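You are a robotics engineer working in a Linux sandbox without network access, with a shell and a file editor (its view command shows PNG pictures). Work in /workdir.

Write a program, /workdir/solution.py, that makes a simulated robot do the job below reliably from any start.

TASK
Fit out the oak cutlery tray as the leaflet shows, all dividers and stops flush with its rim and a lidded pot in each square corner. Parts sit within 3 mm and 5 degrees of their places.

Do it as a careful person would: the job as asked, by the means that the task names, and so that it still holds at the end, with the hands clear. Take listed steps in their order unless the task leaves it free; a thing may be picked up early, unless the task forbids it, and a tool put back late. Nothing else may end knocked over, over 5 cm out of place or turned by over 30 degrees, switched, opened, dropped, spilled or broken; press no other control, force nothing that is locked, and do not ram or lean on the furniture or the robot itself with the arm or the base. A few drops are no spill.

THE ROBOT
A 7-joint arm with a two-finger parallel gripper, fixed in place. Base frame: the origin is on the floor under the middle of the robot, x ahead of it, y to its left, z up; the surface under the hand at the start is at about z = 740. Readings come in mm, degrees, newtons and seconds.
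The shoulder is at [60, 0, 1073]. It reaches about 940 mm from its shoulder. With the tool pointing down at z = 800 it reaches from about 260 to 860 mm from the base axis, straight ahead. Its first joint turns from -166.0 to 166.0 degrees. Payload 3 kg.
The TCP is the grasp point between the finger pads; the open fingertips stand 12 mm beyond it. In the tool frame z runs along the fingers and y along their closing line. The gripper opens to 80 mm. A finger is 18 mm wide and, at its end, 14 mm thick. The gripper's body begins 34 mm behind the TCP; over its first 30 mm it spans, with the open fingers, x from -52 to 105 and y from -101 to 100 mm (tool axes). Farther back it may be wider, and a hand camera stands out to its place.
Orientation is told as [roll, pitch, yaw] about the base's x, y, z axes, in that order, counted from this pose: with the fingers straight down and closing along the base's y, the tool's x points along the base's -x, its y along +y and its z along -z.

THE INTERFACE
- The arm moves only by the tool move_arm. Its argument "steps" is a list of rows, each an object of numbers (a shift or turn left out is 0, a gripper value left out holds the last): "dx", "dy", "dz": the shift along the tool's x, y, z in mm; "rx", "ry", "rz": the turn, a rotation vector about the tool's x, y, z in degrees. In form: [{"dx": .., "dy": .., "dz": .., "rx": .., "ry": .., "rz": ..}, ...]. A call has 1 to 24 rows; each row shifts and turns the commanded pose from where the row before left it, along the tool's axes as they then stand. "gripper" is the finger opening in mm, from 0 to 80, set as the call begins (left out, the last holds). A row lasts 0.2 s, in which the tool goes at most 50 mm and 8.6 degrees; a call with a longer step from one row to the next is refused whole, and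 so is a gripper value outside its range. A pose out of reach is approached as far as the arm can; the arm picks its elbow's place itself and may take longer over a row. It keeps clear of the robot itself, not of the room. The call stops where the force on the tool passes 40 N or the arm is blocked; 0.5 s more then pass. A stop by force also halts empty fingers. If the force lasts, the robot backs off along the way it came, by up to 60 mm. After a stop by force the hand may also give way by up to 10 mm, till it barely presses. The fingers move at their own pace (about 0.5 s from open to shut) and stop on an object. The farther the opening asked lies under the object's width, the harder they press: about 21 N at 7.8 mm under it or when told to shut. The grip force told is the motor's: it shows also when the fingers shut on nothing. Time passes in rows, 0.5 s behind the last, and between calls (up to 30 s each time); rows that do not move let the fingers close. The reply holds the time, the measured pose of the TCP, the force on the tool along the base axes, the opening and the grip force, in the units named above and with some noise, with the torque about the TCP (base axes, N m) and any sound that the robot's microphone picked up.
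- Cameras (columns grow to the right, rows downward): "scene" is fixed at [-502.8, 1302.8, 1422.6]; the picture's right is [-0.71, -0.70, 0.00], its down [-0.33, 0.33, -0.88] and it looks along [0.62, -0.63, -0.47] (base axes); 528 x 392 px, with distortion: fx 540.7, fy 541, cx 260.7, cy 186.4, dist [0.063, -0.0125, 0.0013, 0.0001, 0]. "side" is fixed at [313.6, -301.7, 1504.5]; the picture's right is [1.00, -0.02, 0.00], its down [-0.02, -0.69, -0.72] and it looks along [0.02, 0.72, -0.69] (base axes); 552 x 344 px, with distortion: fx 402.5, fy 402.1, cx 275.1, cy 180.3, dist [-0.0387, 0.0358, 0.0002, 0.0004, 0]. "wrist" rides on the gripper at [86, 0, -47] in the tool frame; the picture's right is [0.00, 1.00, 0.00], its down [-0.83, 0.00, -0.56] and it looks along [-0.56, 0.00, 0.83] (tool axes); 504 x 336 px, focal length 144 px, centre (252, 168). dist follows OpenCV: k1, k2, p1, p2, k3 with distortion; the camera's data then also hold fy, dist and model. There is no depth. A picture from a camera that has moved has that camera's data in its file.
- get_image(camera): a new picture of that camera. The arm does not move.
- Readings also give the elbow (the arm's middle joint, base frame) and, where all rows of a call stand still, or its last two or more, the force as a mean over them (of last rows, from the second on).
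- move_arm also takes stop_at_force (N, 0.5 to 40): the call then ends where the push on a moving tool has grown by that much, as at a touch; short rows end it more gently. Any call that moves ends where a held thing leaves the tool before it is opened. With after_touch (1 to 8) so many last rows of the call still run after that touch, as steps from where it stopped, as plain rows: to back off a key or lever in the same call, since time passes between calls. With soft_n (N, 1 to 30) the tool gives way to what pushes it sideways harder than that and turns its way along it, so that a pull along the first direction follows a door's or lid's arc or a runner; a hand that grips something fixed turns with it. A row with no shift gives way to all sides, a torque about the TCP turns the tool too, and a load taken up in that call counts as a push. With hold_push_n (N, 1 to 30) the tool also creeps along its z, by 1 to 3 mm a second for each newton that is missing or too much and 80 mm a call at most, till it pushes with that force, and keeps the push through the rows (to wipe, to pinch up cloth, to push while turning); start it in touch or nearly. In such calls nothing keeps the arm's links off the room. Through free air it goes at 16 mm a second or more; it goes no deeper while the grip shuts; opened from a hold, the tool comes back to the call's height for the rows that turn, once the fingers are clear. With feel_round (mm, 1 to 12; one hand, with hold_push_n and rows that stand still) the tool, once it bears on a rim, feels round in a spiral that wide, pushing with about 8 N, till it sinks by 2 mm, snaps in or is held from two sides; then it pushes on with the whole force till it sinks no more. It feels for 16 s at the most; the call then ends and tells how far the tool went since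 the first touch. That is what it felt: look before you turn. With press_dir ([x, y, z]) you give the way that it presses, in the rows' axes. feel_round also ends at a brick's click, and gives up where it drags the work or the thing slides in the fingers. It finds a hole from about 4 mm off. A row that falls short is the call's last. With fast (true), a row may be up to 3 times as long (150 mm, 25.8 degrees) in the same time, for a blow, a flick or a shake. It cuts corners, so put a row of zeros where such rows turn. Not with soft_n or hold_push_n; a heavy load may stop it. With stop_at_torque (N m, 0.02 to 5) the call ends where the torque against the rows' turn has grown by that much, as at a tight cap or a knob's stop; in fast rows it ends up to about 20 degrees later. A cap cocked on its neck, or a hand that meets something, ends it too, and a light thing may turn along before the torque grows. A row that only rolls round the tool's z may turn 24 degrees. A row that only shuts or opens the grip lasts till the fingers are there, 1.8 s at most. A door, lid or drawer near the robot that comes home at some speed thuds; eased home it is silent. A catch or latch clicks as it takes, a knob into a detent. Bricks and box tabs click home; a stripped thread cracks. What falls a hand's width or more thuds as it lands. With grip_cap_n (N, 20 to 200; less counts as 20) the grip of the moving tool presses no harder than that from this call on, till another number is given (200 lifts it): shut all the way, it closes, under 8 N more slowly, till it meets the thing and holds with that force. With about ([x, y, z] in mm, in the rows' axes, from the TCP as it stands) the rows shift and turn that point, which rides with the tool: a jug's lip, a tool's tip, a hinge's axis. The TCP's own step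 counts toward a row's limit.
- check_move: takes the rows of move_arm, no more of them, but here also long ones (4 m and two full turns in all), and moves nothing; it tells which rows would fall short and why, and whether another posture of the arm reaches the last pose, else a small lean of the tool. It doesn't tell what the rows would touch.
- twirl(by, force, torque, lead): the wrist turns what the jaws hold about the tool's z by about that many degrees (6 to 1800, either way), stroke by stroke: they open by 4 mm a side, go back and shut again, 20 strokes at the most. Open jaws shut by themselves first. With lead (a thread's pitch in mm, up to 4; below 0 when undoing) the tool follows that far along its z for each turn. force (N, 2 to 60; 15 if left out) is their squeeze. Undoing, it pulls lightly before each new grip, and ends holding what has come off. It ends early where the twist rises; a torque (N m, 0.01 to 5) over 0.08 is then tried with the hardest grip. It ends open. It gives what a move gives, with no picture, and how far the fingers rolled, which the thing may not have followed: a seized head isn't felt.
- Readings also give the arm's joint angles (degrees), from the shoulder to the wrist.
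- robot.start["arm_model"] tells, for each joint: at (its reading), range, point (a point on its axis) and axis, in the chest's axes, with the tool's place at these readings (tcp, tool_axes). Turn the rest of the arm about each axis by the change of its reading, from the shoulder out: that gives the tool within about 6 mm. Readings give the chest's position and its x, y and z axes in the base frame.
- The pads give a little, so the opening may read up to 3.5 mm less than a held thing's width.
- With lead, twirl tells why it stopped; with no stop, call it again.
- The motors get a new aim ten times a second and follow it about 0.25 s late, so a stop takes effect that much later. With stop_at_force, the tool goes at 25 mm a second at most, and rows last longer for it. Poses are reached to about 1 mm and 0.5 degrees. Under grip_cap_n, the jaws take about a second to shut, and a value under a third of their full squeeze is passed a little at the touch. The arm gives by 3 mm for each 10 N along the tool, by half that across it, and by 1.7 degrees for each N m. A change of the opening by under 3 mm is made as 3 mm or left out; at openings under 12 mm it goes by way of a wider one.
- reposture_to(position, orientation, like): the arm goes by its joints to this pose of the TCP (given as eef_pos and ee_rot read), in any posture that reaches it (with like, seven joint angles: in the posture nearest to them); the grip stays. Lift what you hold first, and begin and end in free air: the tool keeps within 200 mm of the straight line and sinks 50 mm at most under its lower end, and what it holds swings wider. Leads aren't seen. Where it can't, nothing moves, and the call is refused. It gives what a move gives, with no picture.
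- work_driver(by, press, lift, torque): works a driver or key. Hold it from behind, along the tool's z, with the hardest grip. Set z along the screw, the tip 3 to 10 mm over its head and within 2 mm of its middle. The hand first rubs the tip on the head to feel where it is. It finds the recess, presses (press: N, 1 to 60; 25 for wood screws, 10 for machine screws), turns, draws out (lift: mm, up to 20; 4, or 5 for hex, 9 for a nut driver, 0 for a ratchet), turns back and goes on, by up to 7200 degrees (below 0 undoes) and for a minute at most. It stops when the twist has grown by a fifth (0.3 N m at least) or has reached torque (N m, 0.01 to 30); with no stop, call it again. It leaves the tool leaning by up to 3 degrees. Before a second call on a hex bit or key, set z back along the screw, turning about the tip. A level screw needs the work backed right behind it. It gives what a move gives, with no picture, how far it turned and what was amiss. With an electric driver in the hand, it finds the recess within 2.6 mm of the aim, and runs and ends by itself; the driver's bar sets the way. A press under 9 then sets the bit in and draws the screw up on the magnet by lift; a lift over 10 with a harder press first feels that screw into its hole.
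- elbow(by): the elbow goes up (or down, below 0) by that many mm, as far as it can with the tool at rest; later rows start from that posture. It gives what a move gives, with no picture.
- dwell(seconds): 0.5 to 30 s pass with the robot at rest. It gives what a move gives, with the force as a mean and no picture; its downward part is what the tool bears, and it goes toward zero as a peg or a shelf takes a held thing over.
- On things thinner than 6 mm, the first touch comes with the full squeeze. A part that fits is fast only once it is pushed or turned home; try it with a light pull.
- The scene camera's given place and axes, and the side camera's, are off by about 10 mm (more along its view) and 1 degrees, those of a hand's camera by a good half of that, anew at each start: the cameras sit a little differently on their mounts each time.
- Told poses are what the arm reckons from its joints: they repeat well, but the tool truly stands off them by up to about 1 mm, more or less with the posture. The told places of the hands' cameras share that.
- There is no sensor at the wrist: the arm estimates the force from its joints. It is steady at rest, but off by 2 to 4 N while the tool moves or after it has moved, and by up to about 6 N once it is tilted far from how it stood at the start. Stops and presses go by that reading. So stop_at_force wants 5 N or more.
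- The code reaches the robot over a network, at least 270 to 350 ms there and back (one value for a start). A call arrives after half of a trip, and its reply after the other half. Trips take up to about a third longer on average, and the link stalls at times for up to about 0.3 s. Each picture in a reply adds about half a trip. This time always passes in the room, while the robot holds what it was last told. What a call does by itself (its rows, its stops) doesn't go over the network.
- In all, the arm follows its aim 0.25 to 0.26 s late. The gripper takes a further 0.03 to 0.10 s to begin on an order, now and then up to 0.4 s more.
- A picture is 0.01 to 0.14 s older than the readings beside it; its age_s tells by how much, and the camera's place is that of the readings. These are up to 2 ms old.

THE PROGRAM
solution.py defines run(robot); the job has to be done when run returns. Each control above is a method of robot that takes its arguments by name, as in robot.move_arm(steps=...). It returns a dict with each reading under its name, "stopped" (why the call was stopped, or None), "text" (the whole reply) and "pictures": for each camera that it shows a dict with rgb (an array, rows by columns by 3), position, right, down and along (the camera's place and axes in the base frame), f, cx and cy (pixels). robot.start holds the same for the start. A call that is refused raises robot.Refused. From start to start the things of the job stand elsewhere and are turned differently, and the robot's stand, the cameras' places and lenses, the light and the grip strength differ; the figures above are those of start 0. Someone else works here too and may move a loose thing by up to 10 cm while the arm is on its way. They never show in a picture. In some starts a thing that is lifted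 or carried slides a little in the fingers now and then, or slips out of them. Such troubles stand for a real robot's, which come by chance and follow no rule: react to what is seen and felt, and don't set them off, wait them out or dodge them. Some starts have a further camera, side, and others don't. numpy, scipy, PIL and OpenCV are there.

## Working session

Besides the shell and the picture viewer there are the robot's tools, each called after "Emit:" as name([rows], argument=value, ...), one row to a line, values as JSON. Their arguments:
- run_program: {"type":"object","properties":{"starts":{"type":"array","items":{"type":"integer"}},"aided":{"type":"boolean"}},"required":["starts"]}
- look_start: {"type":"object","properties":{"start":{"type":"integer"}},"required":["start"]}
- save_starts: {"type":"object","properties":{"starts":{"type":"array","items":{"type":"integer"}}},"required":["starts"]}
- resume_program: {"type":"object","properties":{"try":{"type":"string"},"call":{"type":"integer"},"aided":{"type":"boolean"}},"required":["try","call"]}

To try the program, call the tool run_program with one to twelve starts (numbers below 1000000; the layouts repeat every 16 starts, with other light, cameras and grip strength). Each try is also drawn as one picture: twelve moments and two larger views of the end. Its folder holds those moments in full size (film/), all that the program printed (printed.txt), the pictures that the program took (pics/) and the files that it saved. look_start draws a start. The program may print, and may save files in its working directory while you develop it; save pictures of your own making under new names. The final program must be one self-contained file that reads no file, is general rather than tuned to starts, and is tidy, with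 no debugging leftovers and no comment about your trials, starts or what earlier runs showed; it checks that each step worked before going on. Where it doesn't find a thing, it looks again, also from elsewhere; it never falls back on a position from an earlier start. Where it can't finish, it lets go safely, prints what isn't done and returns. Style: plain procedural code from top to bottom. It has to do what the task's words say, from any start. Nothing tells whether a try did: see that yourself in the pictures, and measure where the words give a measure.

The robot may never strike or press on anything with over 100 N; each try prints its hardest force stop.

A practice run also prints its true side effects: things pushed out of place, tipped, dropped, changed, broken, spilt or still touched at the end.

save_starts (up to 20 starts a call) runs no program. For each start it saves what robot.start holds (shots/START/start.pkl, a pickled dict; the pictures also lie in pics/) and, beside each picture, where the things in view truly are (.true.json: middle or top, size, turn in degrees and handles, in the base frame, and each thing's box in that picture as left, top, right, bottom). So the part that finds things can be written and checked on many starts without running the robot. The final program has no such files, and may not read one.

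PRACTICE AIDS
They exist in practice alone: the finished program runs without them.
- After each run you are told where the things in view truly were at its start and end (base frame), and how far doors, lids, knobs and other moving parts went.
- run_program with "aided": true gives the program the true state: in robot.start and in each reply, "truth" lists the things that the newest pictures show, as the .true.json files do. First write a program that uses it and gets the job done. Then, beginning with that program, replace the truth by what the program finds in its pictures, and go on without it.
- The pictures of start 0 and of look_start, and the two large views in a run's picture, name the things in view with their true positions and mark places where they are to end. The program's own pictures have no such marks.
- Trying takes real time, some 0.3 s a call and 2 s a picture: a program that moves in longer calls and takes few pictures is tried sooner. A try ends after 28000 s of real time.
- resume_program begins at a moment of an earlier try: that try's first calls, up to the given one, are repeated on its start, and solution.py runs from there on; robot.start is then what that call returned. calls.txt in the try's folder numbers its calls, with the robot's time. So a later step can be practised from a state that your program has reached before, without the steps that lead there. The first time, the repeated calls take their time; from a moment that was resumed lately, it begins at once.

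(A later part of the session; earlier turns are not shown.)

```bash
cd /workdir/dev; cat f_again.py; cat dry.py; cat show_run.sh; cat util.py
```

```text
# ---------------------------------------------------------------- finding things again

BLURS, DIRECTIONS = (6.0, 3.0, 1.5, 0.8), 12
SIDES = [np.eye(4), turn(x=180), turn(x=90), turn(x=-90), turn(y=90), turn(y=-90)]


def find_tray_again(robot):
    """Finds the tray near where it was; what is in it has gone with it."""
    tray = state["tray"]
    found, views = spot_tray(robot, tray["pose"])
    found["pose"] = found["pose"] @ turn(z=180 * (abs(heading(inv(tray["pose"]) @ found["pose"])) > 90))
    views += circle(robot, found["pose"], 240, 125)
    fits = []
    for pose in (tray["pose"], found["pose"]):
        tray["pose"] = shift(*pose[:2, 3], TABLE) @ turn(z=heading(pose))
        fits.append((fit_tray(tray, views, 12), tray["pose"]))
    support, tray["pose"] = max(fits, key=lambda fit: fit[0])
    log("tray again", [(s, as_step(p)) for s, p in fits])  #D
    if support < state["least support"]:
        raise Setback("the tray is nowhere to be seen")
    tray["lost"] = False


def palette(warmth, light):
    """How common each colour is among these, with some allowance for shade."""
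    counts = np.histogram2d(light, warmth, 60, [[-4, 2], [-1.5, 1.5]])[0]
    return cv2.GaussianBlur(counts / max(counts.sum(), 1), (0, 0), sigmaX=0.9, sigmaY=2.0).astype(np.float32)


def learn_colours(views):
    """Keeps the palette of each kind of part."""
    for kind in {thing["kind"] for thing in known(state["tray"])}:
        found = [np.zeros((0, 2))]
        for part, view in itertools.product([thing for thing in known() if thing["kind"] == kind], views):
            if steep(view, part["pose"][:3, 3], 60):
                warmth, light, seen = colours(view, carry(part["pose"], edge_samples(kind)["inner"]), others=known(part))
                found.append(np.c_[warmth, light][seen])
        state["palettes"][kind] = palette(*np.concatenate(found).T)


def colour_evidence(view, kind, labels):
    """How much more each pixel's colour speaks for the part than for what should be seen there (-1 to 1).

    labels tell the pixels of the known things apart; 0 is the table, and -1 what lies beyond it.
    """
    warmth, light = tones(view["rgb"])
    bins, usual = np.dstack([(warmth + 1.5) * 20, (light + 4) * 10]) - 0.5, np.zeros(labels.shape)
    for label in np.unique(labels):
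        same = labels == max(label, 0)
        usual[labels == label] = sample(palette(warmth[same], light[same]), bins[labels == label])
    own = sample(state["palettes"][kind], bins) if kind in state["palettes"] else 1e-3
    return np.tanh(np.log((own + 1e-4) / (usual + 1e-3)) / 2)


def stray_edges(view):
    """The picture's edges that no known thing accounts for, by blur and direction."""
    logs = np.log(view["rgb"] + 8)
    gx, gy = (cv2.Sobel(logs, -1, *order, scale=1 / 4) for order in ((1, 0), (0, 1)))
    xx, yy, xy = ((a * b).sum(2) for a, b in ((gx, gx), (gy, gy), (gx, gy)))
    strength, angle = np.sqrt(xx + yy), np.arctan2(2 * xy, xx - yy) / 2
    uv, across = np.dstack(np.indices(angle.shape)[::-1]), np.dstack([np.cos(angle), np.sin(angle)])
    ridge = (strength >= sample(strength, uv + across)) & (strength > sample(strength, uv - across))
    edges = ridge * strength ** 2 / (strength ** 2 + 0.2 ** 2)
    lines = [outline(thing, view) for thing in known()]
    spots, normals = (np.concatenate([line[key] for line in lines]) for key in ("uv", "normal"))
    maps = []
    for direction in np.arange(DIRECTIONS) * np.pi / DIRECTIONS:
        normal = np.array([np.cos(direction), np.sin(direction)])
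        own = (edges * np.abs(across @ normal) ** 30).astype(np.float32)
        for spot in spots[np.abs(normals @ normal) > 0.9]:
            ends = [np.rint(16 * (spot + side * normal[::-1] * [-3, 3])).astype(int).tolist() for side in (-1, 1)]
            cv2.line(own, *ends, 0.0, 2, shift=4)
        maps.append([2.5 * blur * (cv2.GaussianBlur(own, (0, 0), blur) - cv2.GaussianBlur(own, (0, 0), 3 * blur + 3))
                     for blur in BLURS])
    return np.tanh(np.swapaxes(maps, 0, 1))


def clues(view, kind):
    """What a picture tells of a part in an unknown pose, and the depth from which on it would be hidden."""
    uv = np.dstack(np.indices(view["rgb"].shape[:2])[::-1])[::2, ::2]
    rays = np.dstack([(uv - view["centre"]) / view["focal"], np.ones(uv.shape[:2])])
    eye, points = camera(view)[:3, 3], carry(camera(view), rays.reshape(-1, 3))
    hits = [first_hit(placed(thing), SHAPES[thing["kind"]]["boxes"], eye, points, -0.5) for thing in known()]
    hits = np.array([np.full(len(points), 1e6), first_hit(view["tool"], hand_boxes(view["opening"]), eye, points, 3.0), *hits])
    below = eye + (points - eye) * (eye[2] - TABLE) / np.maximum(eye[2] - points[:, 2:], 1e-3)
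    beyond = (np.abs(carry(inv(state["site"]), below)[:, :2]) > [620, 180]).any(1) & (hits.argmin(0) == 0)
    depth, labels = (cv2.resize(np.float32(values).reshape(uv.shape[:2]), view["rgb"].shape[1::-1], interpolation=cv2.INTER_NEAREST)
                     for values in (hits.min(0), hits.argmin(0) - beyond))
    return {"view": view, "depth": depth, "edges": stray_edges(view), "colour": colour_evidence(view, kind, labels)}


@functools.lru_cache(None)
def edge_samples(kind):
    """Some 120 of a shape's edge points, evenly spread, and points a little inside them."""
    shape = dict(SHAPES[kind])
    shape["inner"] = shape["point"] - 2.5 * (shape["face_a"] + shape["face_b"])
    return {key: shape[key][::len(shape[key]) // 120].astype(np.float32)
            for key in ("point", "inner", "along", "face_a", "face_b")}


def carry_all(poses, points):
    return points @ poses[:, :3, :3].transpose(0, 2, 1) + poses[:, None, :3, 3]


def likeness(kind, poses, all_clues, heights, level):
    """How well a part in each of the poses accounts for the pictures, without sinking into anything."""
    shape, poses = edge_samples(kind), poses.astype(np.float32)
    point, inner, score = shape["point"], shape["inner"], np.zeros(len(poses))
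    for clue in all_clues:
        view = clue["view"]
        to_camera = inv(camera(view)).astype(np.float32) @ poses
        eye = -(to_camera[:, None, :3, 3] @ to_camera[:, :3, :3])[:, 0]
        facing = np.any([eye @ face.T > (point * face).sum(1) for face in (shape["face_a"], shape["face_b"])], 0)
        q, d = carry_all(to_camera, point), shape["along"] @ to_camera[:, :3, :3].transpose(0, 2, 1)
        angle = np.arctan2(q[..., 0] * d[..., 2] - d[..., 0] * q[..., 2], d[..., 1] * q[..., 2] - q[..., 1] * d[..., 2])
        direction = np.rint(angle * DIRECTIONS / np.pi).astype(int) % DIRECTIONS
        for at, image, weight in ((q, None, 1.0), (carry_all(to_camera, inner[::2]), clue["colour"], 0.5)):
            u, v = np.moveaxis(np.rint(at[..., :2] / np.maximum(at[..., 2:], 1) * view["focal"] + view["centre"]).astype(int), -1, 0)
            seen = (u > 0) & (u < clue["depth"].shape[1]) & (v > 0) & (v < clue["depth"].shape[0])
            u, v = u * seen, v * seen
            seen &= at[..., 2] < clue["depth"][v, u]
            values = facing * clue["edges"][level][direction, v, u] if image is None else image[v, u]
            score += weight * (values * seen).sum(1) / len(point) / len(all_clues)
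    room = clearance(heights, carry_all(poses, inner))
    astray = (np.abs(carry(inv(state["site"]), poses[:, :3, 3])[:, :2] - [0, 70]) > [720, 280]).any(1)
    return score + np.clip(room, -10, 0).mean(1) / 10 - np.maximum(0, room.min(1) - 22) / 100 - astray


def scatter(kind, pose, spread, count, heights, random):
    """Poses in which a part that was last known at `pose` might have come to rest."""
    middle, scale = bounds(kind).mean(0), random.choice([0.15, 0.5, 1, 1.5], (count, 1))
    sides = np.array([side[:3, :3] for side in SIDES])[random.choice(6, count, p=[0.3, 0.1, 0.2, 0.2, 0.1, 0.1])]
    tilts = random.normal(size=(count, 3)) * [25, 600 / extent(kind)[0] + 8, 0] * random.choice([0, 0.4, 1], (count, 1))
    yaws = heading(pose) + random.normal(size=(count, 1)) * (20 + spread / 3 + 2000 / extent(kind)[0]) * scale
    poses = np.tile(np.eye(4), (count, 1, 1))
    poses[:, :3, :3] = (Rotation.from_euler("z", yaws, degrees=True) * Rotation.from_rotvec(tilts, degrees=True)).as_matrix() @ sides
    poses[:, :3, 3] = carry(pose, middle) + random.normal(size=(count, 3)) * spread * scale - poses[:, :3, :3] @ middle
    room = clearance(heights, carry_all(poses, edge_samples(kind)["point"])).min(1)
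    poses[:, 2, 3] += random.uniform(0, 18, count) * random.choice([0, 1], count) - room
    return poses


def jitter(kind, poses, size, random):
    """The poses, each changed at random by about `size` mm."""
    middle, (x, y, z) = bounds(kind).mean(0), extent(kind) / 2
    scale = np.r_[1 + x / 60, 1, 1, np.degrees(1 / np.array([max(y, z), x, x]))]
    steps = random.normal(size=(len(poses), 6)) * size * scale * random.choice([0.1, 1], (len(poses), 6))
    change = np.tile(np.eye(4), (len(poses), 1, 1))
    change[:, :3, :3] = Rotation.from_rotvec(steps[:, 3:], degrees=True).as_matrix()
    change[:, :3, 3] = steps[:, :3] + middle - change[:, :3, :3] @ middle
    return poses @ change


def variants(kind):
    """The turns that leave a part's bulk in place."""
    middle = np.array([0, 0, (LID_PLUG + LID_PLATE) / 2]) if kind == "lid" else bounds(kind).mean(0)
    turns = {"pot": SIDES, "lid": SIDES[:2]}.get(kind, SIDES[:2] + [turn(y=180), turn(z=180)])
    return [shift(*middle) @ pose @ shift(*-middle) for pose in turns]


def face_colours(part, views, face, points):
    """Warmth and brightness of points on a face (a frame with z outward), from the views that show them."""
    found = [np.zeros((0, 2))]
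    for view in views:
        eye = carry(inv(face), camera(view)[:3, 3])
        warmth, light, seen = colours(view, carry(face, points), others=known(part))
        found.append(np.c_[warmth, light][seen & (eye[2] > 0.2 * norm(eye))])
    return np.concatenate(found).T


def hollow(pot, views):
    """How much darker the pot's opening looks than its outside; a middling value if it is out of sight."""
    faces = [placed(pot) @ shift(z=POT / 2) @ side @ shift(z=POT / 2) for side in SIDES]
    points = lattice(span(25, 6.25), span(25, 6.25), [0])
    inside = face_colours(pot, views, faces[0], points[np.abs(points).max(1) < 15])[1]
    outside = np.concatenate([face_colours(pot, views, face, points[np.abs(points).max(1) > 24])[1] for face in faces])
    return np.median(outside) - np.median(inside) if len(inside) > 10 else 0.5


def knob(lid, views):
    """How much the end of the lid's knob looks like brass; a middling value if it is out of sight."""
    seen = face_colours(lid, views, placed(lid) @ shift(z=LID_TOP - 3), lattice(span(2, 2), span(2, 2), [0]))
    return np.clip(brass(*seen), 0, 1).mean() if seen.size else 0.5


def right_way_round(part, views):
    """How well the details suit the part's pose: a pot's hollow, a lid's knob, a divider's notches."""
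    def notch(x, heights):
        return max(slot_contrast(part, views, x, side, [(4, z) for z in heights], (0, 1, 0)) for side in (1, -1))

    kind, below, above = part["kind"], (7, 12, 15, 18), (26, 29, 32, 37)
    if kind in LONG:
        return notch(CROSS_Y, below) - notch(CROSS_Y, above)
    if kind == "cross":
        return sum(notch(x, above) - notch(x, below) for x in LANES)
    return part["pose"][2, 2] if kind == "stop" else {"pot": hollow, "lid": knob}[kind](part, views)


def locate(part, views, spread):
    """Searches the pictures for a lost part in any pose; tells whether it is found."""
    kind, random = part["kind"], state["random"]
    all_clues, heights = [clues(view, kind) for view in views], relief(known(part), cv2.erode)
    poses = scatter(kind, part["pose"], spread, 24000, heights, random)
    falls = np.array([shift(z=-depth) @ part["pose"] for depth in range(0, 90, 2)])
    falls = np.concatenate([falls, jitter(kind, np.repeat(falls, 30, 0), 4, random)])
    for level, (keep, size) in enumerate(((500, 9), (160, 5), (50, 2.5), (12, 1.2))):
        poses = np.concatenate([poses, falls])
        scores = np.concatenate([likeness(kind, some, all_clues, heights, level) for some in np.array_split(poses, 10)])
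        best = np.argsort(-scores)[:keep]
        poses, scores = poses[best], scores[best]
        for _ in range(6 + 3 * level):
            trials = jitter(kind, np.repeat(poses, 6, 0), size, random).reshape(keep, 6, 4, 4)
            results = likeness(kind, trials.reshape(-1, 4, 4), all_clues, heights, level).reshape(keep, 6)
            better = np.flatnonzero(results.max(1) > scores)
            poses[better], scores[better] = trials[better, results[better].argmax(1)], results[better].max(1)
    part["pose"] = poses[scores.argmax()]
    if kind != "pot":
        refine(part, views, (2, 2, 2, 3, 3, 3), (2, 2, 1.5, 1.5))
    best_pose, fits = part["pose"], []
    for variant in variants(kind):
        part["pose"] = best_pose @ variant
        fits.append((right_way_round(part, views), part["pose"]))
    log("   variants", [(s, p[2, 2]) for s, p in fits])  #D
    part["pose"] = max(fits, key=lambda fit: fit[0])[1]
    support = refine(part, views, (2, 2, 2, 3, 3, 3), (2, 2, 1.5, 1.5))
    log("   locate", np.sort(scores)[::-1][[0, 1, 2, -1]], support)  #D
    return scores.max() > 0.04 and support > state["least support"]


def find_again(robot, part):
    """Looks around the place where the part was lost, then farther afield, then on both sides of the tray."""
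    def middle():
        return part["pose"] @ shift(*bounds(part["kind"]).mean(0))

    part.update(on="table", pose=placed(part))
    last, tall = part["pose"], top(part) - TABLE + 90
    rise(robot, 20)
    sides = [(state["site"] @ shift(x), 300, 150) for x in (380, -380)]
    for place, height, spread in [(last, 220, 50), (last, 320, 150)] + sides:
        part["pose"] = place
        views = circle(robot, middle(), max(height, tall), 0.55 * height)
        log("again", part["kind"], views[0]["n"], as_step(place))  #D
        state["snapshots"] = state.get("snapshots", []) + [snapshot(part, views)]  #D
        found = locate(part, views, spread)
        if spread > 50 or norm((part["pose"] - place)[:2, 3]) > 80:
            place = middle()
            views = circle(robot, place, max(220, top(part) - TABLE + 90), 120)
            state["snapshots"].append(snapshot(part, views))  #D
            found = locate(part, views, 20) and norm((middle() - place)[:2, 3]) < 80
        log("found", found, as_step(part["pose"]), "up", part["pose"][2, 2], versus_truth(robot, part))  #D
        if found:
            if norm((part["pose"] - last)[:3, 3]) > 10:
                part["failed grips"] = []
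            part["lost"] = False
            return
    part["pose"] = last
    raise Setback("it is nowhere to be seen")
exec(open('util.py').read())
import time
LOG=[]
def log(*a): pass
def fall(part):
    """where a released part ends"""
    kind=part['kind']
    if kind in HALF_LENGTH:
        B=bench_room(part)[0]; b=inv(B)@part['pose']; way=turn(z=90)
        if abs(b[0,2])>0.8 and abs(b[2,0])<0.3: return B@shift(z=19)@turn(y=35)@shift(11,0,4)@turn(y=-90)@shift(z=-22)@way,'propped'
        if abs(b[2,2])>0.99: return B@shift(14)@way,'upright'
        if abs(b[2,0])>0.8: return B@shift(50)@resting(kind,turn(y=90)@way@turn(y=90)),'flat'
        return B@shift(40)@resting(kind,turn(y=270)@way),'flat'
    z=part['pose'][2,2]; P=part['pose']
    if kind=='lid' and z>0.2: return shift(*P[:2,3],TABLE)@turn(z=heading(P)),f'tilt{np.degrees(np.arccos(min(z,1))):.0f}'
    return laid_flat(part),f'z{z:.2f}'
def pick(robot,part,grip): LOG.append(f"pick {part['kind']} w{grip['width']:.0f} lean{lean(placed(part)@grip['entry']):.0f} skew{as_step(inv(grip['pose'])@grip['entry'])[3]:.0f}"+(' FINAL' if grip['final'] else '')); part['grip']=grip
def set_down(robot,part,rest):
    part['pose']=rest; l=lean(rest@part['grip']['pose']); part['pose'],w=fall(part); LOG.append(f'set {w} lean{l:.0f}')
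def shove(robot,part,tool,slide,pressing=False):
    if part['kind'] in HALF_LENGTH and plan_righting(part):
        b=inv(bench())@part['pose']; part['pose']=bench()@shift(4,b[1,3])@turn(z=90); LOG.append('right')
    else: part['pose']=slide@(laid_flat(part) if pressing else part['pose']); LOG.append(f'slide {norm(slide[:3,3]):.0f} {pressing}')
def dry(part):
    LOG.clear(); t0=time.time(); ok=False
    for it in range(10):
        try:
            if advance(None,part): ok=True; break
        except Setback as e: LOG.append(str(e)); break
    print('OK ' if ok else 'BAD',f'{time.time()-t0:.0f}s','; '.join(LOG),flush=True)
if __name__=='__main__':
  rng=np.random.default_rng(int(sys.argv[1]))
  for a in sys.argv[2].split(','):
    run,k=a.split(':'); state['palettes']={}; state['things']=[]; grips.cache_clear()
    lost,views,V=snap(run,int(k)); state['views']=survey_views(run,V)
    base=[t for t in state['things'] if t is not lost]
    for kind,name in [x.split('/') for x in sys.argv[3:]]:
        tip={'up':np.eye(4),'flat':turn(x=90),'end':turn(y=90),'down':turn(x=180)}[name]
        state['things']=copy.deepcopy(base); state['tray']=state['things'][0]
        same=[t for t in state['things'] if t['kind']==kind and t['on']=='table']
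        part=same[0] if same else new_thing(kind,np.eye(4))
        if not same: state['things'].append(part)
        H=relief(known(part))
        while True:
            part['pose']=state['site']@shift(rng.uniform(-150,520),rng.uniform(-120,120))@turn(z=rng.uniform(0,360))@resting(kind,tip)
            if clearance(H,carry(part['pose'],np.r_[SHAPES[kind]['point'],corners(SHAPES[kind]['boxes'][-1])])).min()<-0.1: part['pose']=shift(z=6)@part['pose']
            c=clearance(H,carry(part['pose'],np.r_[SHAPES[kind]['point'],corners(SHAPES[kind]['boxes'][-1])])).min()
            if abs(c)<0.2: break
        print(run,kind,name,as_step(inv(state['site'])@part['pose'])[:3].round(),end=' '); dry(part)
#!/bin/bash
# usage: show_run.sh RUNDIR [lines] [width]: the recovery steps of a run
sed -n '/INJECTED\|SETBACK/,$p' /workdir/runs/$1/dev.txt | grep -v 'variants\| again \|fits\|locate\|  tray\|settle\|stopped: inj\|detour\|slipped out\|pre-grasp\|  pot \|down [0-9]\|hover\|drift\|stopped: stopped in row\|   down\|plan .* 0 \[\]' | sed 's/\.\([0-9]\)[0-9]/.\1/g; s/^[0-9]*s //' | cut -c1-${3:-150} | head -${2:-40}
import sys,pickle,glob,json,numpy as np,cv2
from PIL import Image
np.set_printoptions(suppress=True,linewidth=200,precision=2)
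for f in sorted(glob.glob('/workdir/dev/[a-h]_*.py')): exec(compile(open(f).read(),f,'exec'))
exec(open('/workdir/dev/z_dev.py').read())
def log(*a): print(*[fmt(x) for x in a])
def tool_of(r):
    T=np.eye(4);T[:3,:3]=Rotation.from_euler('xyz',r['ee_rot'],degrees=True).as_matrix();T[:3,3]=r['eef_pos'];return T@FINGERS_DOWN
def lview(l): return make_view(l['pic'],tool_of(l['r']),l['r']['gripper_width'])
def draw(view,things,k=3,gain=1.3,box=None):
    im=cv2.resize(np.clip(view['rgb']*gain,0,255).astype('u1'),None,fx=k,fy=k,interpolation=cv2.INTER_CUBIC)
    for t in things:
        for u,v in outline(t,view)['uv']:
            cv2.circle(im,(int((u+.5)*k),int((v+.5)*k)),0 if k<3 else 1,(0,255,255),-1)
    return im if box is None else im[box[1]*k:box[3]*k,box[0]*k:box[2]*k]
def sheet(ims,cols,out='/workdir/dev/b.png'):
    ims=[np.asarray(i) for i in ims];ims=[np.dstack([i]*3) if i.ndim==2 else i for i in ims]
    w=max(i.shape[1] for i in ims)+2;h=max(i.shape[0] for i in ims)+2
    M=Image.new('RGB',(w*cols,h*((len(ims)+cols-1)//cols)))
    for i,t in enumerate(ims):M.paste(Image.fromarray(t.astype('u1')),((i%cols)*w,(i//cols)*h))
    M.save(out)
def old_survey(i):
    return pickle.load(open(f'/workdir/runs/008_start{i}/log.pkl' if i<8 else f'/workdir/runs/009_start{i+16}/log.pkl','rb'))
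def load(i):
    L=old_survey(i); m,P=pickle.load(open('/workdir/dev/cal.pkl','rb'))[i]
    state['mount']=m; tray=new_thing('tray',P); state['things']=[tray]
    return L,tray,[lview(l) for l in L[1:]]
KN={'cross':'cross','plain':'divider','stop':'stop','pot':'walnut pot','lid':'lid','leaflet':'leaflet'}
def truths(L):
    out={}
    for l in L:
        for t in (l.get('truth') or l['r'].get('truth') or []): out[(t['name'],tuple(t['centre']))]=t
    return list(out.values())
def err(t,TR):
    c=[x for x in TR if KN.get(t['kind'],'divider') in x['name']]
    if not c: return np.array([-1,-1.])
    x=min(c,key=lambda x:norm(np.array(x['centre'][:2])-t['pose'][:2,3]))
    return np.array([norm(np.array(x['centre'][:2])-t['pose'][:2,3]),wrap(heading(t['pose'])-x['yaw'],90)])
def run_views(run):
    start,calls=pickle.load(open(f'/workdir/runs/{run}/calls.pkl','rb'))
    note(start) if 'aim' in state else (state.update(aim=np.eye(4)),note(start))
    if 'wrist' in start['pictures']: state["camera to tool"]=inv(make_view(start['pictures']['wrist'])['told'])@state['tool']
    V=[];op=80
    for k,(name,kw,r) in enumerate(calls):
        if name=='get_image':
            p=r['pictures'].get('wrist')
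            if p is None: V.append(make_view(list(r['pictures'].values())[0])); continue
            v=make_view(p,opening=op); v['tool']=v['told']@state["camera to tool"]; v['n']=len(V); v['call']=k+1; V.append(v)
        elif 'gripper_width' in r: op=r['gripper_width']
    return V
def prep(run,T):
    V=run_views(run); state.update(mount=np.eye(4),things=[]); state['table colour']=np.zeros(2)
    tray=new_thing('tray',T); fit_tray(tray,V[2:3],24)
    calibrate(tray,V[:7]); state.update(tray=tray,things=[tray]); learn_table_colour(tray,V[:7])
    return V,tray
import re
def tray_of(run):
    l=[x for x in open(f'/workdir/runs/{run}/dev.txt') if re.search(r'c\d+ tray [0-9]',x)][-1]
    a=[np.array(g.split(),float) for g in re.findall(r'\[([^\]]*)\]',l)]
    return as_pose(a[0]),as_pose(a[1])
def setup(run):
    m,T=tray_of(run); V=run_views(run); state.update(mount=m,things=[]); state['table colour']=np.zeros(2)
    tray=new_thing('tray',T); orient_tray(tray,V[:7]); state.update(tray=tray,things=[tray]); learn_table_colour(tray,V[:7])
    return V,tray
def rect(view,frame,hx,hy,cell,gain=1.2):
    pts,size=plan_points(frame,hx,hy,cell)
    uv,seen=pixels(view,carry(inv(camera(view)),pts))
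    im=(sample(view['rgb'],uv,cv2.INTER_CUBIC)*seen[:,None]*gain).reshape(*size,3).transpose(1,0,2)[::-1].clip(0,255).astype('u1').copy()
    for k in span(max(hx,hy),20):
        c=(255,0,0) if k==0 else (0,160,255)
        x=int(round((k+hx)/cell)); y=int(round((hy-k)/cell))
        if 0<=x<im.shape[1]: im[::4,x]=c
        if 0<=y<im.shape[0]: im[y,::4]=c
    return im
def snap(run,k):
    V=run_views(run); S=pickle.load(open(f'/workdir/runs/{run}/snapshots.pkl','rb'))
    st,part,ns=S[k]; state.update(st)
    if 'palettes' not in st:
        things,sv=pickle.load(open(f'/workdir/runs/{run}/survey.pkl','rb'))
        state.update(things=things,tray=things[0],palettes={}); learn_colours([V[n] for n in sv]); state['palettes']['right']=state['palettes']['left']; state.update(st)
    return part,[V[n] for n in ns],V
def crop(view,point,half=45,k=4,gain=1.6,things=(),gamma=1.0):
    u,v=pixels(view,carry(inv(camera(view)),[point]))[0][0].round().astype(int)
    im=draw(view,things,k=k,gain=gain)
    im=np.pad(im,((half*k,half*k),(half*k,half*k),(0,0)))
    u=np.clip(u,0,503);v=np.clip(v,0,335)
    return (255*(im[v*k:(v+2*half)*k,u*k:(u+2*half)*k]/255)**gamma).astype('u1')
def survey_views(run,V):
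    l=[x for x in open(f'/workdir/runs/{run}/dev.txt') if re.search(r'c\d+ tray [0-9]',x)][-1]; c=int(l.split()[1][1:])
    return [v for v in V if v['call']>c][:12]
def scene(run,k=-1):
    part,views,V=snap(run,k); state['views']=survey_views(run,V)
    state['things']=[t for t in state['things']]
    locate(part,views,50); part['lost']=False
    return part,views
```

```bash
cd /workdir/dev; cat b_edges.py c_find.py
```

```text
# ---------------------------------------------------------------- matching edges to pictures

state = {"mount": np.eye(4), "table colour": np.zeros(2), "things": [], "palettes": {},
         "random": np.random.default_rng(0)}


def make_view(picture, tool=None, opening=None):
    told = np.eye(4)
    u, _, v = np.linalg.svd(np.stack([picture["right"], picture["down"], picture["along"]], 1))
    told[:3, :3], told[:3, 3] = u @ v, picture["position"]
    return {"rgb": cv2.GaussianBlur(picture["rgb"].astype(np.float32), (0, 0), 0.5), "told": told,
            "tool": tool, "opening": opening, "dist": picture.get("dist"),
            "focal": np.array([picture["f"], picture.get("fy", picture["f"])]),
            "centre": np.array([picture["cx"], picture["cy"]]) - 0.5}


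def camera(view):
    return view["told"] if view["tool"] is None else view["told"] @ state["mount"]


def placed(thing, tool=None):
    """The thing's pose in the base frame."""
    if thing["on"] == "table":
        return thing["pose"]
    return (tool if thing["on"] == "hand" else state["tray"]["pose"]) @ thing["pose"]


def known(*but):
    """The things whose places are known."""
    return [thing for thing in state["things"] if not thing["lost"] and not any(thing is other for other in but)]


def pixels(view, points, margin=3):
    """Projects points given in the camera's frame; also tells which fall in the picture."""
    xy = points[:, :2] / np.maximum(points[:, 2:], 1.0)
    if view["dist"] is not None:
        k1, k2, p1, p2, k3 = view["dist"]
        r2 = np.minimum((xy ** 2).sum(1, keepdims=True), 1.0)
        xy = xy * (1 + r2 * (k1 + r2 * (k2 + r2 * k3)) + 2 * xy @ [[p2], [p1]]) + r2 * [p2, p1]
    uv = xy * view["focal"] + view["centre"]
    size = np.array(view["rgb"].shape[1::-1])
    return uv, (points[:, 2] > 5) & ((uv > margin) & (uv < size - 1 - margin)).all(1)


def sample(image, uv, method=cv2.INTER_LINEAR):
    flat = np.clip(uv.reshape(-1, 2), -1e4, 1e4).astype(np.float32)
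    padded = np.resize(flat, (len(flat) // 1024 + 1, 1024, 2))
    values = cv2.remap(image, padded, None, method, borderMode=cv2.BORDER_REPLICATE)
    return values.reshape(-1, *image.shape[2:])[:len(flat)].reshape(*uv.shape[:-1], *image.shape[2:])


def first_hit(pose, boxes, eye, points, margin):
    """Where the sights from the eye (0) through the points (1) first meet the boxes, grown by margin."""
    start = carry(inv(pose), eye)
    ray = carry(inv(pose), points) - start
    ray = 1 / np.where(np.abs(ray) < 1e-9, 1e-9, ray)[:, None]
    a, b = (boxes[:, 0] - margin - start) * ray, (boxes[:, 1] + margin - start) * ray
    enter, leave = np.minimum(a, b).max(2), np.maximum(a, b).min(2)
    return np.where((enter < leave) & (leave > 0), enter, np.inf).min(1)


def hidden(view, points, others, hand_margin):
    """Whether the hand or one of the other things hides these points of the base frame."""
    eye, result = camera(view)[:3, 3], np.zeros(len(points), bool)
    if view["tool"] is not None:
        result |= first_hit(view["tool"], hand_boxes(view["opening"]), eye, points, hand_margin) < 1
    for other in others:
        margin = 0.8 if other["on"] == "hand" else -0.3
        result |= first_hit(placed(other, view["tool"]), SHAPES[other["kind"]]["boxes"], eye, points, margin) < 1
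    return result


def outline(thing, view):
    """The thing's visible edge points: pixel, normal, and how they move with thing and camera."""
    shape, pose = SHAPES[thing["kind"]], placed(thing, view["tool"])
    to_camera = inv(camera(view)) @ pose
    point, face_a, face_b, bevel = shape["point"], shape["face_a"], shape["face_b"], shape["bevel"]
    uv, inside = pixels(view, carry(to_camera, point))
    tangent = pixels(view, carry(to_camera, point + shape["along"]))[0] - uv
    length = np.maximum(norm(tangent, axis=1), 1e-6)
    normal = (tangent / length[:, None]) @ [[0, 1], [-1, 0]]
    see_a, see_b = (((inv(to_camera)[:3, 3] - point) * face).sum(1) for face in (face_a, face_b))
    keep = inside & ((see_a > 0) | (see_b > 0)) & (shape["to_end"] * length > 2.5)
    keep = np.flatnonzero(keep & (np.diff(np.floor(np.cumsum(length * keep) / 4), prepend=-1) > 0))
    world, others = carry(pose, point[keep]), known(thing)
    keep = keep[(first_hit(pose, shape["boxes"], camera(view)[:3, 3], world, -0.05) >= 1)
                & ~hidden(view, world, others, 1.0 if thing["on"] == "hand" else 3.0)]

    # A bevel that looks wide gives two lines; a narrow one gives one, in its middle or on the contour.
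    across = pixels(view, carry(to_camera, point + bevel * (face_a - face_b)))[0] - uv
    width = np.abs((across * normal).sum(1)) * (see_a + see_b > 0)
    double, single = keep[width[keep] > 2.6], keep[width[keep] <= 2.6]
    crease = (see_a[single] > 0) & (see_b[single] > 0)
    share = np.r_[np.where(crease, 0.5, np.abs(see_a[single]) > np.abs(see_b[single])), 0 * double, 0 * double + 1]
    spread = np.hypot(0.25, np.r_[np.where(crease, 0.4, 0.2) * width[single], 0 * double, 0 * double])
    keep = np.r_[single, double, double]
    point = point[keep] - bevel * (share[:, None] * face_a[keep] + (1 - share[:, None]) * face_b[keep])

    q, normal, edge = carry(to_camera, point), normal[keep], shape["edge"][keep]
    slope = np.c_[normal, -(normal * q[:, :2]).sum(1) / q[:, 2]] * view["focal"][0] / q[:, 2:]
    local = slope @ to_camera[:3, :3]
    return {"uv": pixels(view, q)[0], "normal": normal, "point": point, "spread": spread,
            "sigma": spread * np.sqrt(np.maximum(np.bincount(edge)[edge] / 6, 1)),
            "by_thing": np.c_[local, np.radians(np.cross(point, local))],
            "by_camera": -np.c_[slope, np.radians(np.cross(q, slope))]}


def contrast(view, line, reach):
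    """The strength of the colour step across each edge point, at offsets half a pixel apart."""
    across = span(reach + 0.5, 0.5)[None, :, None, None] * line["normal"][:, None, None]
    along = span(2, 1)[None, None, :, None] * (line["normal"] @ [[0, 1], [-1, 0]])[:, None, None]
    colours = sample(view["rgb"], line["uv"][:, None, None] + across + along, cv2.INTER_CUBIC).mean(2)
    return norm(colours[:, 2:] - colours[:, :-2], axis=2)


def nearest_edges(view, line, reach):
    """For each edge point the offset to the likeliest edge of the picture, and that edge's strength."""
    strength, offsets = contrast(view, line, reach + 0.5), span(reach, 0.5)
    before, middle, after = strength[:, :-2], strength[:, 1:-1], strength[:, 2:]
    peaks = np.where((middle >= before) & (middle > after), middle, 0)
    best = np.arange(len(peaks)), (peaks * np.exp(-(offsets / reach) ** 2)).argmax(1)
    bend = np.minimum(before[best] - 2 * middle[best] + after[best], -1e-6)
    return offsets[best[1]] + np.clip(0.25 * (before[best] - after[best]) / bend, -0.5, 0.5), peaks[best]


def search(thing, views, steps):
    """Tries small steps of the thing; gives the one whose edges stand out most."""
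    score = np.zeros(len(steps))
    for view in views:
        line = outline(thing, view)
        if len(line["uv"]):
            offsets = line["by_thing"].astype(np.float32) @ steps.T.astype(np.float32)
            reach = np.ceil(min(np.abs(offsets).max(), 60)) + 1
            strength = contrast(view, line, reach)
            strength = cv2.blur(strength / (strength + 12), (3, 1))
            index = np.clip(np.rint(2 * (offsets + reach)).astype(int), 0, strength.shape[1] - 1)
            score += np.take_along_axis(strength, index, 1).sum(0)
    return steps[score.argmax()]


def equations(thing, view, reach):
    """Weighted linear equations that pull the thing's edges onto those of the picture."""
    line = outline(thing, view)
    if not len(line["uv"]):
        return np.zeros((0, 6)), np.zeros((0, 6)), np.zeros(0), np.zeros(0)
    offset, strength = nearest_edges(view, line, reach)
    trust = strength ** 2 / (strength ** 2 + 8 ** 2) / (1 + (offset / np.hypot(line["spread"], reach / 4)) ** 2)
    weight = np.sqrt(trust) / line["sigma"]
    support = strength / (strength + 8) * np.exp(-(offset / (0.5 + line["spread"])) ** 2)
    return line["by_thing"] * weight[:, None], line["by_camera"] * weight[:, None], offset * weight, support


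def parent_axes(thing):
    """Turns a small step along the thing's own axes into one along the axes of what it is on."""
    return np.kron(np.eye(2), thing["pose"][:3, :3])


def refine(thing, views, sigma, reaches=(2.5, 2, 2, 2)):
    """Moves the thing onto its edges; gives how well the pictures bear them out (0 to 1).

    sigma is how far it may be off, along and about the axes of what it is on.
    """
    prior, moved, support = np.diag(1 / np.array(sigma, float)) @ parent_axes(thing), np.zeros(6), []
    for reach in reaches:
        by_thing, _, offset, support = map(np.concatenate, zip(*[equations(thing, v, reach) for v in views]))
        step = np.linalg.lstsq(np.r_[by_thing, prior], np.r_[offset, -prior @ moved], rcond=None)[0]
        thing["pose"], moved = thing["pose"] @ as_pose(step), moved + step
    return support.sum() / max(len(support), 15)


# ---------------------------------------------------------------- finding things


def tones(rgb):
    """Warmth and brightness, both logarithmic and counted from the table's."""
    logs = np.log(rgb + 4)
    return logs[..., 0] - logs[..., 2] - state["table colour"][0], logs[..., 1] - state["table colour"][1]


def colours(view, points, hand_margin=6.0, others=()):
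    """Warmth and brightness at these points, and which of them are in sight."""
    uv, seen = pixels(view, carry(inv(camera(view)), points))
    seen[seen] = ~hidden(view, points[seen], others, hand_margin)
    return *tones(sample(view["rgb"], uv)), seen


def plan_points(frame, half_x, half_y, cell):
    xs, ys = span(half_x, cell), span(half_y, cell)
    return carry(frame, lattice(xs, ys, [0.0])), (len(xs), len(ys))


def rectangles(value, cell, size, ring, angles):
    """For each cell of a plan, how well a rectangle around it stands out from its border, and at what angle."""
    offsets = span(norm(size) / 2 + 1.5 * ring, cell)
    grid, best = lattice(offsets, offsets), np.full(value.shape, -np.inf, np.float32)
    best_angle = np.zeros(value.shape)
    for angle in angles:
        beyond = (np.abs(grid @ turn(z=angle)[:2, :2]) - np.array(size) / 2).max(1)
        inner = np.clip(0.5 - beyond / cell, 0, 1)
        border = np.clip(0.5 - (beyond - ring) / cell, 0, 1) - inner
        kernel = (inner / inner.sum() - border / border.sum()).reshape(len(offsets), -1)
        score = cv2.filter2D(value.astype(np.float32), -1, kernel.astype(np.float32), borderType=cv2.BORDER_CONSTANT)
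        best_angle[score > best] = angle
        best = np.maximum(best, score)
    return best.ravel(), best_angle.ravel()


def peaks(score, points, count, apart):
    score, found = score.copy(), []
    for _ in range(count):
        found.append(score.argmax())
        score[norm(points - points[found[-1]], axis=1) < apart] = -np.inf
    return found


def guess_trays(views, count):
    """The likeliest poses of the tray, as the most oak-coloured rectangles within the arm's reach."""
    points, size = plan_points(shift(z=TABLE + RIM + 5), 1000, 1000, 8)
    value, sights = np.ones(len(points)), np.zeros(len(points))
    for view in views:
        warmth, _, seen = colours(view, points, 12.0)
        neutral = np.percentile(np.log((view["rgb"][..., 0] + 4) / (view["rgb"][..., 2] + 4)), 30)
        value[seen] = np.clip((warmth[seen] + state["table colour"][0] - neutral - 0.3) / 0.15, -1, value[seen])
        sights += seen
    value = (value * np.minimum(sights / min(len(views), 2), 1)).reshape(size)
    score, angle = rectangles(value, 8, (342, 282), 24, np.arange(0, 180, 3))
    score[np.abs(norm(points[:, :2], axis=1) - 580) > 280] = -np.inf
    return [shift(*points[i, :2], TABLE) @ turn(z=angle[i]) for i in peaks(score, points, count, 45)]


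def steps_of(x=(0,), y=(0,), z=(0,), roll=(0,), pitch=(0,), yaw=(0,)):
    return lattice(x, y, z, roll, pitch, yaw).astype(float)


def fit_tray(tray, views, wide):
    """Fits the tray's edges from a guess that is up to about `wide` off."""
    for half in (wide, wide / 2):
        xy = span(half, half / 8)
        steps = steps_of(xy, xy, span(half * 0.7, half / 8), yaw=span(half / 8, half / 32))
        tray["pose"] = tray["pose"] @ as_pose(search(tray, views, steps))
        support = refine(tray, views, (10, 10, 10, 2, 2, 2), (4, 3, 3, 2, 2))
    return support


def calibrate(tray, views):
    """Fits the hand camera's mount together with the tray, which is seen from several sides."""
    own = [new_thing("tray", tray["pose"]) for _ in views]
    for thing, view in zip(own, views):
        fit_tray(thing, [view], 28)
    sights = [inv(camera(view)) @ thing["pose"] for thing, view in zip(own, views)]
    level = shift(*tray["pose"][:2, 3], TABLE) @ turn(z=heading(tray["pose"]))

    def misfit(p):
        to_tray = inv(level @ shift(p[0], p[1]) @ turn(z=p[2]))
        gaps = [as_step(to_tray @ view["told"] @ as_pose(p[3:]) @ sight) for view, sight in zip(views, sights)]
        return (np.array(gaps + [p[3:] / 20]) * [1, 1, 1, 3, 3, 3]).ravel()

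    p = least_squares(misfit, least_squares(misfit, np.zeros(9), loss="soft_l1").x, loss="cauchy").x
    tray["pose"], state["mount"] = level @ shift(p[0], p[1]) @ turn(z=p[2]), as_pose(p[3:])
    for reach in (3, 2, 2, 2):
        by_thing, by_camera, offset, support = map(np.concatenate, zip(*[equations(tray, v, reach) for v in views]))
        step = np.linalg.lstsq(np.c_[by_thing[:, [0, 1, 5]], by_camera], offset, rcond=None)[0]
        tray["pose"] = tray["pose"] @ shift(step[0], step[1]) @ turn(z=step[2])
        state["mount"] = state["mount"] @ as_pose(step[3:])
    return support.mean(), (norm(misfit(p).reshape(-1, 6), axis=1) < 5)[:-1].mean()


def orient_tray(tray, views):
    """Turns the tray's frame so that the housings in its short walls are where the pictures show them."""
    def housings(pose):
        thing, found = new_thing("tray", pose), []
        for view in views:
            x, y, z = np.abs(outline(thing, view)["point"].T)
            found += list(equations(thing, view, 2)[3][(x > 150) & (x < 166) & (y < 100) & (z > 8) & (z < 48)])
        return np.mean(found)

    tray["pose"] = max((tray["pose"], tray["pose"] @ turn(z=180)), key=housings)


def learn_table_colour(tray, views):
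    points = plan_points(tray["pose"], 560, 170, 8)[0]
    points = points[~covers(tray, points, 10)]
    warmth, light, seen = map(np.concatenate, zip(*[colours(view, points, others=[tray]) for view in views]))
    counts, edges = np.histogram(warmth[seen], np.arange(-1, 1, 0.02))
    usual = edges[np.convolve(counts, np.ones(5), "same").argmax()] + 0.01
    state["table colour"] += usual, np.median(light[seen & (np.abs(warmth - usual) < 0.05)])


def covers(thing, points, margin):
    """Which points lie over or under the thing."""
    flat = turn(z=-heading(placed(thing)))
    own, points = carry(flat @ placed(thing), corners(bounds(thing["kind"])))[:, :2], carry(flat, points)[:, :2]
    return ((points > own.min(0) - margin) & (points < own.max(0) + margin)).all(1)


def oak(warmth, light):
    return warmth / 0.45 + np.minimum(light + 0.3, 0) / 1.2


def maple(warmth, light):
    return np.minimum(warmth / 0.3, 2 + light / 0.5)


def brass(warmth, light):
    return (warmth - 0.3) / 0.3


def walnut(warmth, light):
    return np.minimum(-light / 1.2, 2 + warmth / 0.2)


def not_table(warmth, light):
    return np.maximum(-warmth / 0.1, warmth / 0.3)


# For each kind: its colour, the height of the slice that is searched, and the angles to try.
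LOOKS = {
    "cross": (oak, 36, np.arange(0, 180, 1.5)),
    "plain": (oak, 36, np.arange(0, 180, 1.5)),
    "pot": (walnut, 30, np.arange(0, 90, 6)),
    "stop": (walnut, 32, np.arange(0, 180, 5)),
    "lid": (maple, 8, np.arange(0, 90, 6)),
}


def steep(view, points, angle):
    """Whether the camera looks down on the points within that angle of the vertical."""
    ray = camera(view)[:3, 3] - points
    return ray[..., 2] > norm(ray, axis=-1) * np.cos(np.radians(angle))


def occupancy(points, views, cue):
    """How far the points show a colour from everywhere (0 to 1). Sights that meet known things don't count."""
    values = [np.full(len(points), np.inf)]
    for view in views:
        eye, near = camera(view)[:3, 3], np.flatnonzero(steep(view, points, 58))
        warmth, light, seen = colours(view, points[near])
        on_table = eye + (points[near] - eye) * (eye[2] - TABLE) / (eye[2] - points[near, 2:])
        for thing in known():
            seen &= first_hit(placed(thing, view["tool"]), bounds(thing["kind"])[None], eye, on_table, 2.0) >= 1
        values.append(values[0].copy())
        values[-1][near[seen]] = np.clip(cue(warmth, light), 0, 1)[seen]
    lowest, second = np.sort(values, 0)[:2]
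    return np.where(second < np.inf, 0.7 * lowest + 0.3 * second, np.where(lowest < np.inf, 0.6 * lowest, 0))


def near_views(thing, views, count=4):
    """The views that show the thing best."""
    views = [view for view in views if steep(view, placed(thing)[:3, 3], 65)]
    sizes = [len(outline(thing, view)["uv"]) for view in views]
    return [views[i] for i in np.argsort(sizes)[::-1][:count] if sizes[i] > 8]


def fit_resting(thing, views, wide):
    """Fits a thing that stands level, from a guess that is up to about `wide` off."""
    views, half = near_views(thing, views), extent(thing["kind"])[0] / 2
    if not views:
        return 0.0
    xy, yaw = span(wide, wide / 8), np.degrees(min(wide / half, 0.25)) * span(0.8, 0.8 / 6)
    thing["pose"] = thing["pose"] @ as_pose(search(thing, views, steps_of(xy, xy, yaw=yaw)))
    if half > 100:
        thing["pose"] = thing["pose"] @ as_pose(search(thing, views, steps_of(span(4 * wide, 0.7))))
    return refine(thing, views, (3, 3, 0.3, 0.1, 0.1, 3))


def judge(kind, pose, views):
    """Fits a thing near a guess, and scores its edges and its colour."""
    if kind in HALF_LENGTH:
        guesses, wide = [new_thing(kind, pose @ shift(z=RACK_LIFT))], 5
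    else:
        guesses, wide = [new_thing(kind, pose @ turn(z=angle)) for angle in (0, 22, -22, 45)], 12
    thing = max(guesses, key=lambda guess: fit_resting(guess, views, wide))
    support = [fit_resting(thing, views, reach) for reach in (wide * 0.7, 3)][-1]
    cue, height, _ = LOOKS[kind]
    points = lattice(extent(kind)[0] / 2 * np.array([-0.95, -0.9, -0.85, 0.85, 0.9, 0.95]), [-1, 1], [height])
    colour = occupancy(carry(thing["pose"], points - [0, 0, thing["pose"][2, 3] - TABLE]), views, cue).reshape(2, -1).mean(1).min()
    if kind == "lid":
        colour = min(colour, occupancy(carry(thing["pose"], lattice([-2, 2], [-2, 2], [22])), views, brass).mean())
    thing["dbg"] = support, colour  #D
    thing["score"] = (support - 0.2) * min(1.0, colour / 0.5) ** 2
    return thing


def find_parts(kind, count, views, frame, half_x, half_y):
    """Looks for that many parts of a kind in a stretch of the table; lists those found among the things."""
    cue, height, angles = LOOKS[kind]
    points, size = plan_points(frame @ shift(z=height), half_x, half_y, 3)
    score, angle = rectangles(occupancy(points, views, cue).reshape(size), 3, extent(kind)[:2], 12, angles)
    for thing in state["things"]:
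        score[covers(thing, points, 22)] = -np.inf
    guesses, found = [], []
    for _ in range(count + 5):
        best = score.argmax()
        pose = shift(*points[best, :2], TABLE) @ turn(z=heading(frame) + angle[best])
        score[covers(new_thing(kind, pose), points, (extent(kind)[0] / 2, 25))] = -np.inf
        guesses.append(judge(kind, pose, views))
    guesses.sort(key=lambda thing: -thing["score"])
    log(kind, [(t["score"], *t["dbg"], *as_step(inv(state["tray"]["pose"]) @ t["pose"])[:2].round().astype(int)) for t in guesses[:count + 2]])  #D
    for thing in guesses:
        middle = carry(thing["pose"], lattice(span(0.4, 0.1) * extent(kind)[0], [0], [0]))
        if thing["score"] > 0.06 and len(found) < count and not any(covers(t, middle, 4).any() for t in state["things"]):
            state["things"].append(thing)
            found.append(thing)
    return found
```

```bash
cd /workdir; ls runs | tail -12; ls runs/021_start45 | head -20; ls runs/021_start45/film | head; cat runs/021_start45/printed.txt | head -30; cat dev/build.py; cat dev/ed.py
```

```text
020_start20
020_start34
020_start36
020_start37
021_start40
021_start41
021_start42
021_start43
021_start44
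021_start45
021_start46
021_start47
calls.pkl
calls.txt
dev.txt
film
film.png
pics
printed.txt
snapshots.pkl
solution.py
00_0s.png
01_49s.png
02_105s.png
03_196s.png
04_318s.png
05_501s.png
06_687s.png
07_912s.png
08_1127s.png
09_1396s.png
lane stop: it slipped out of the fingers
lane stop: it is no longer where it was
lane stop: it slipped out of the fingers
Not fitted: lane stop, pot, pot, lid, lid
import glob,sys,re
src=''.join(open(f).read() for f in sorted(glob.glob('/workdir/dev/[a-h]_*.py')))
if 'final' in sys.argv: src=''.join(l for l in src.splitlines(True) if not l.rstrip().endswith('#D'))
else: src+=open('/workdir/dev/z_dev.py').read()
open('/workdir/solution.py','w').write(src)
print(len(src.splitlines()),'lines')
def sub(f,a,b):
    s=open(f).read(); assert s.count(a)==1,(f,a,s.count(a)); open(f,'w').write(s.replace(a,b))
def swap(f,name,new):
    """replace top-level def name by new text"""
    import re
    s=open(f).read(); m=re.search(r'^def %s\(.*?(?=^\S|\Z)'%name,s,re.S|re.M); assert m,name
    tail='\n\n' if m.end()<len(s) else ''
    open(f,'w').write(s[:m.start()]+new.strip('\n')+'\n'+tail+s[m.end():])
```

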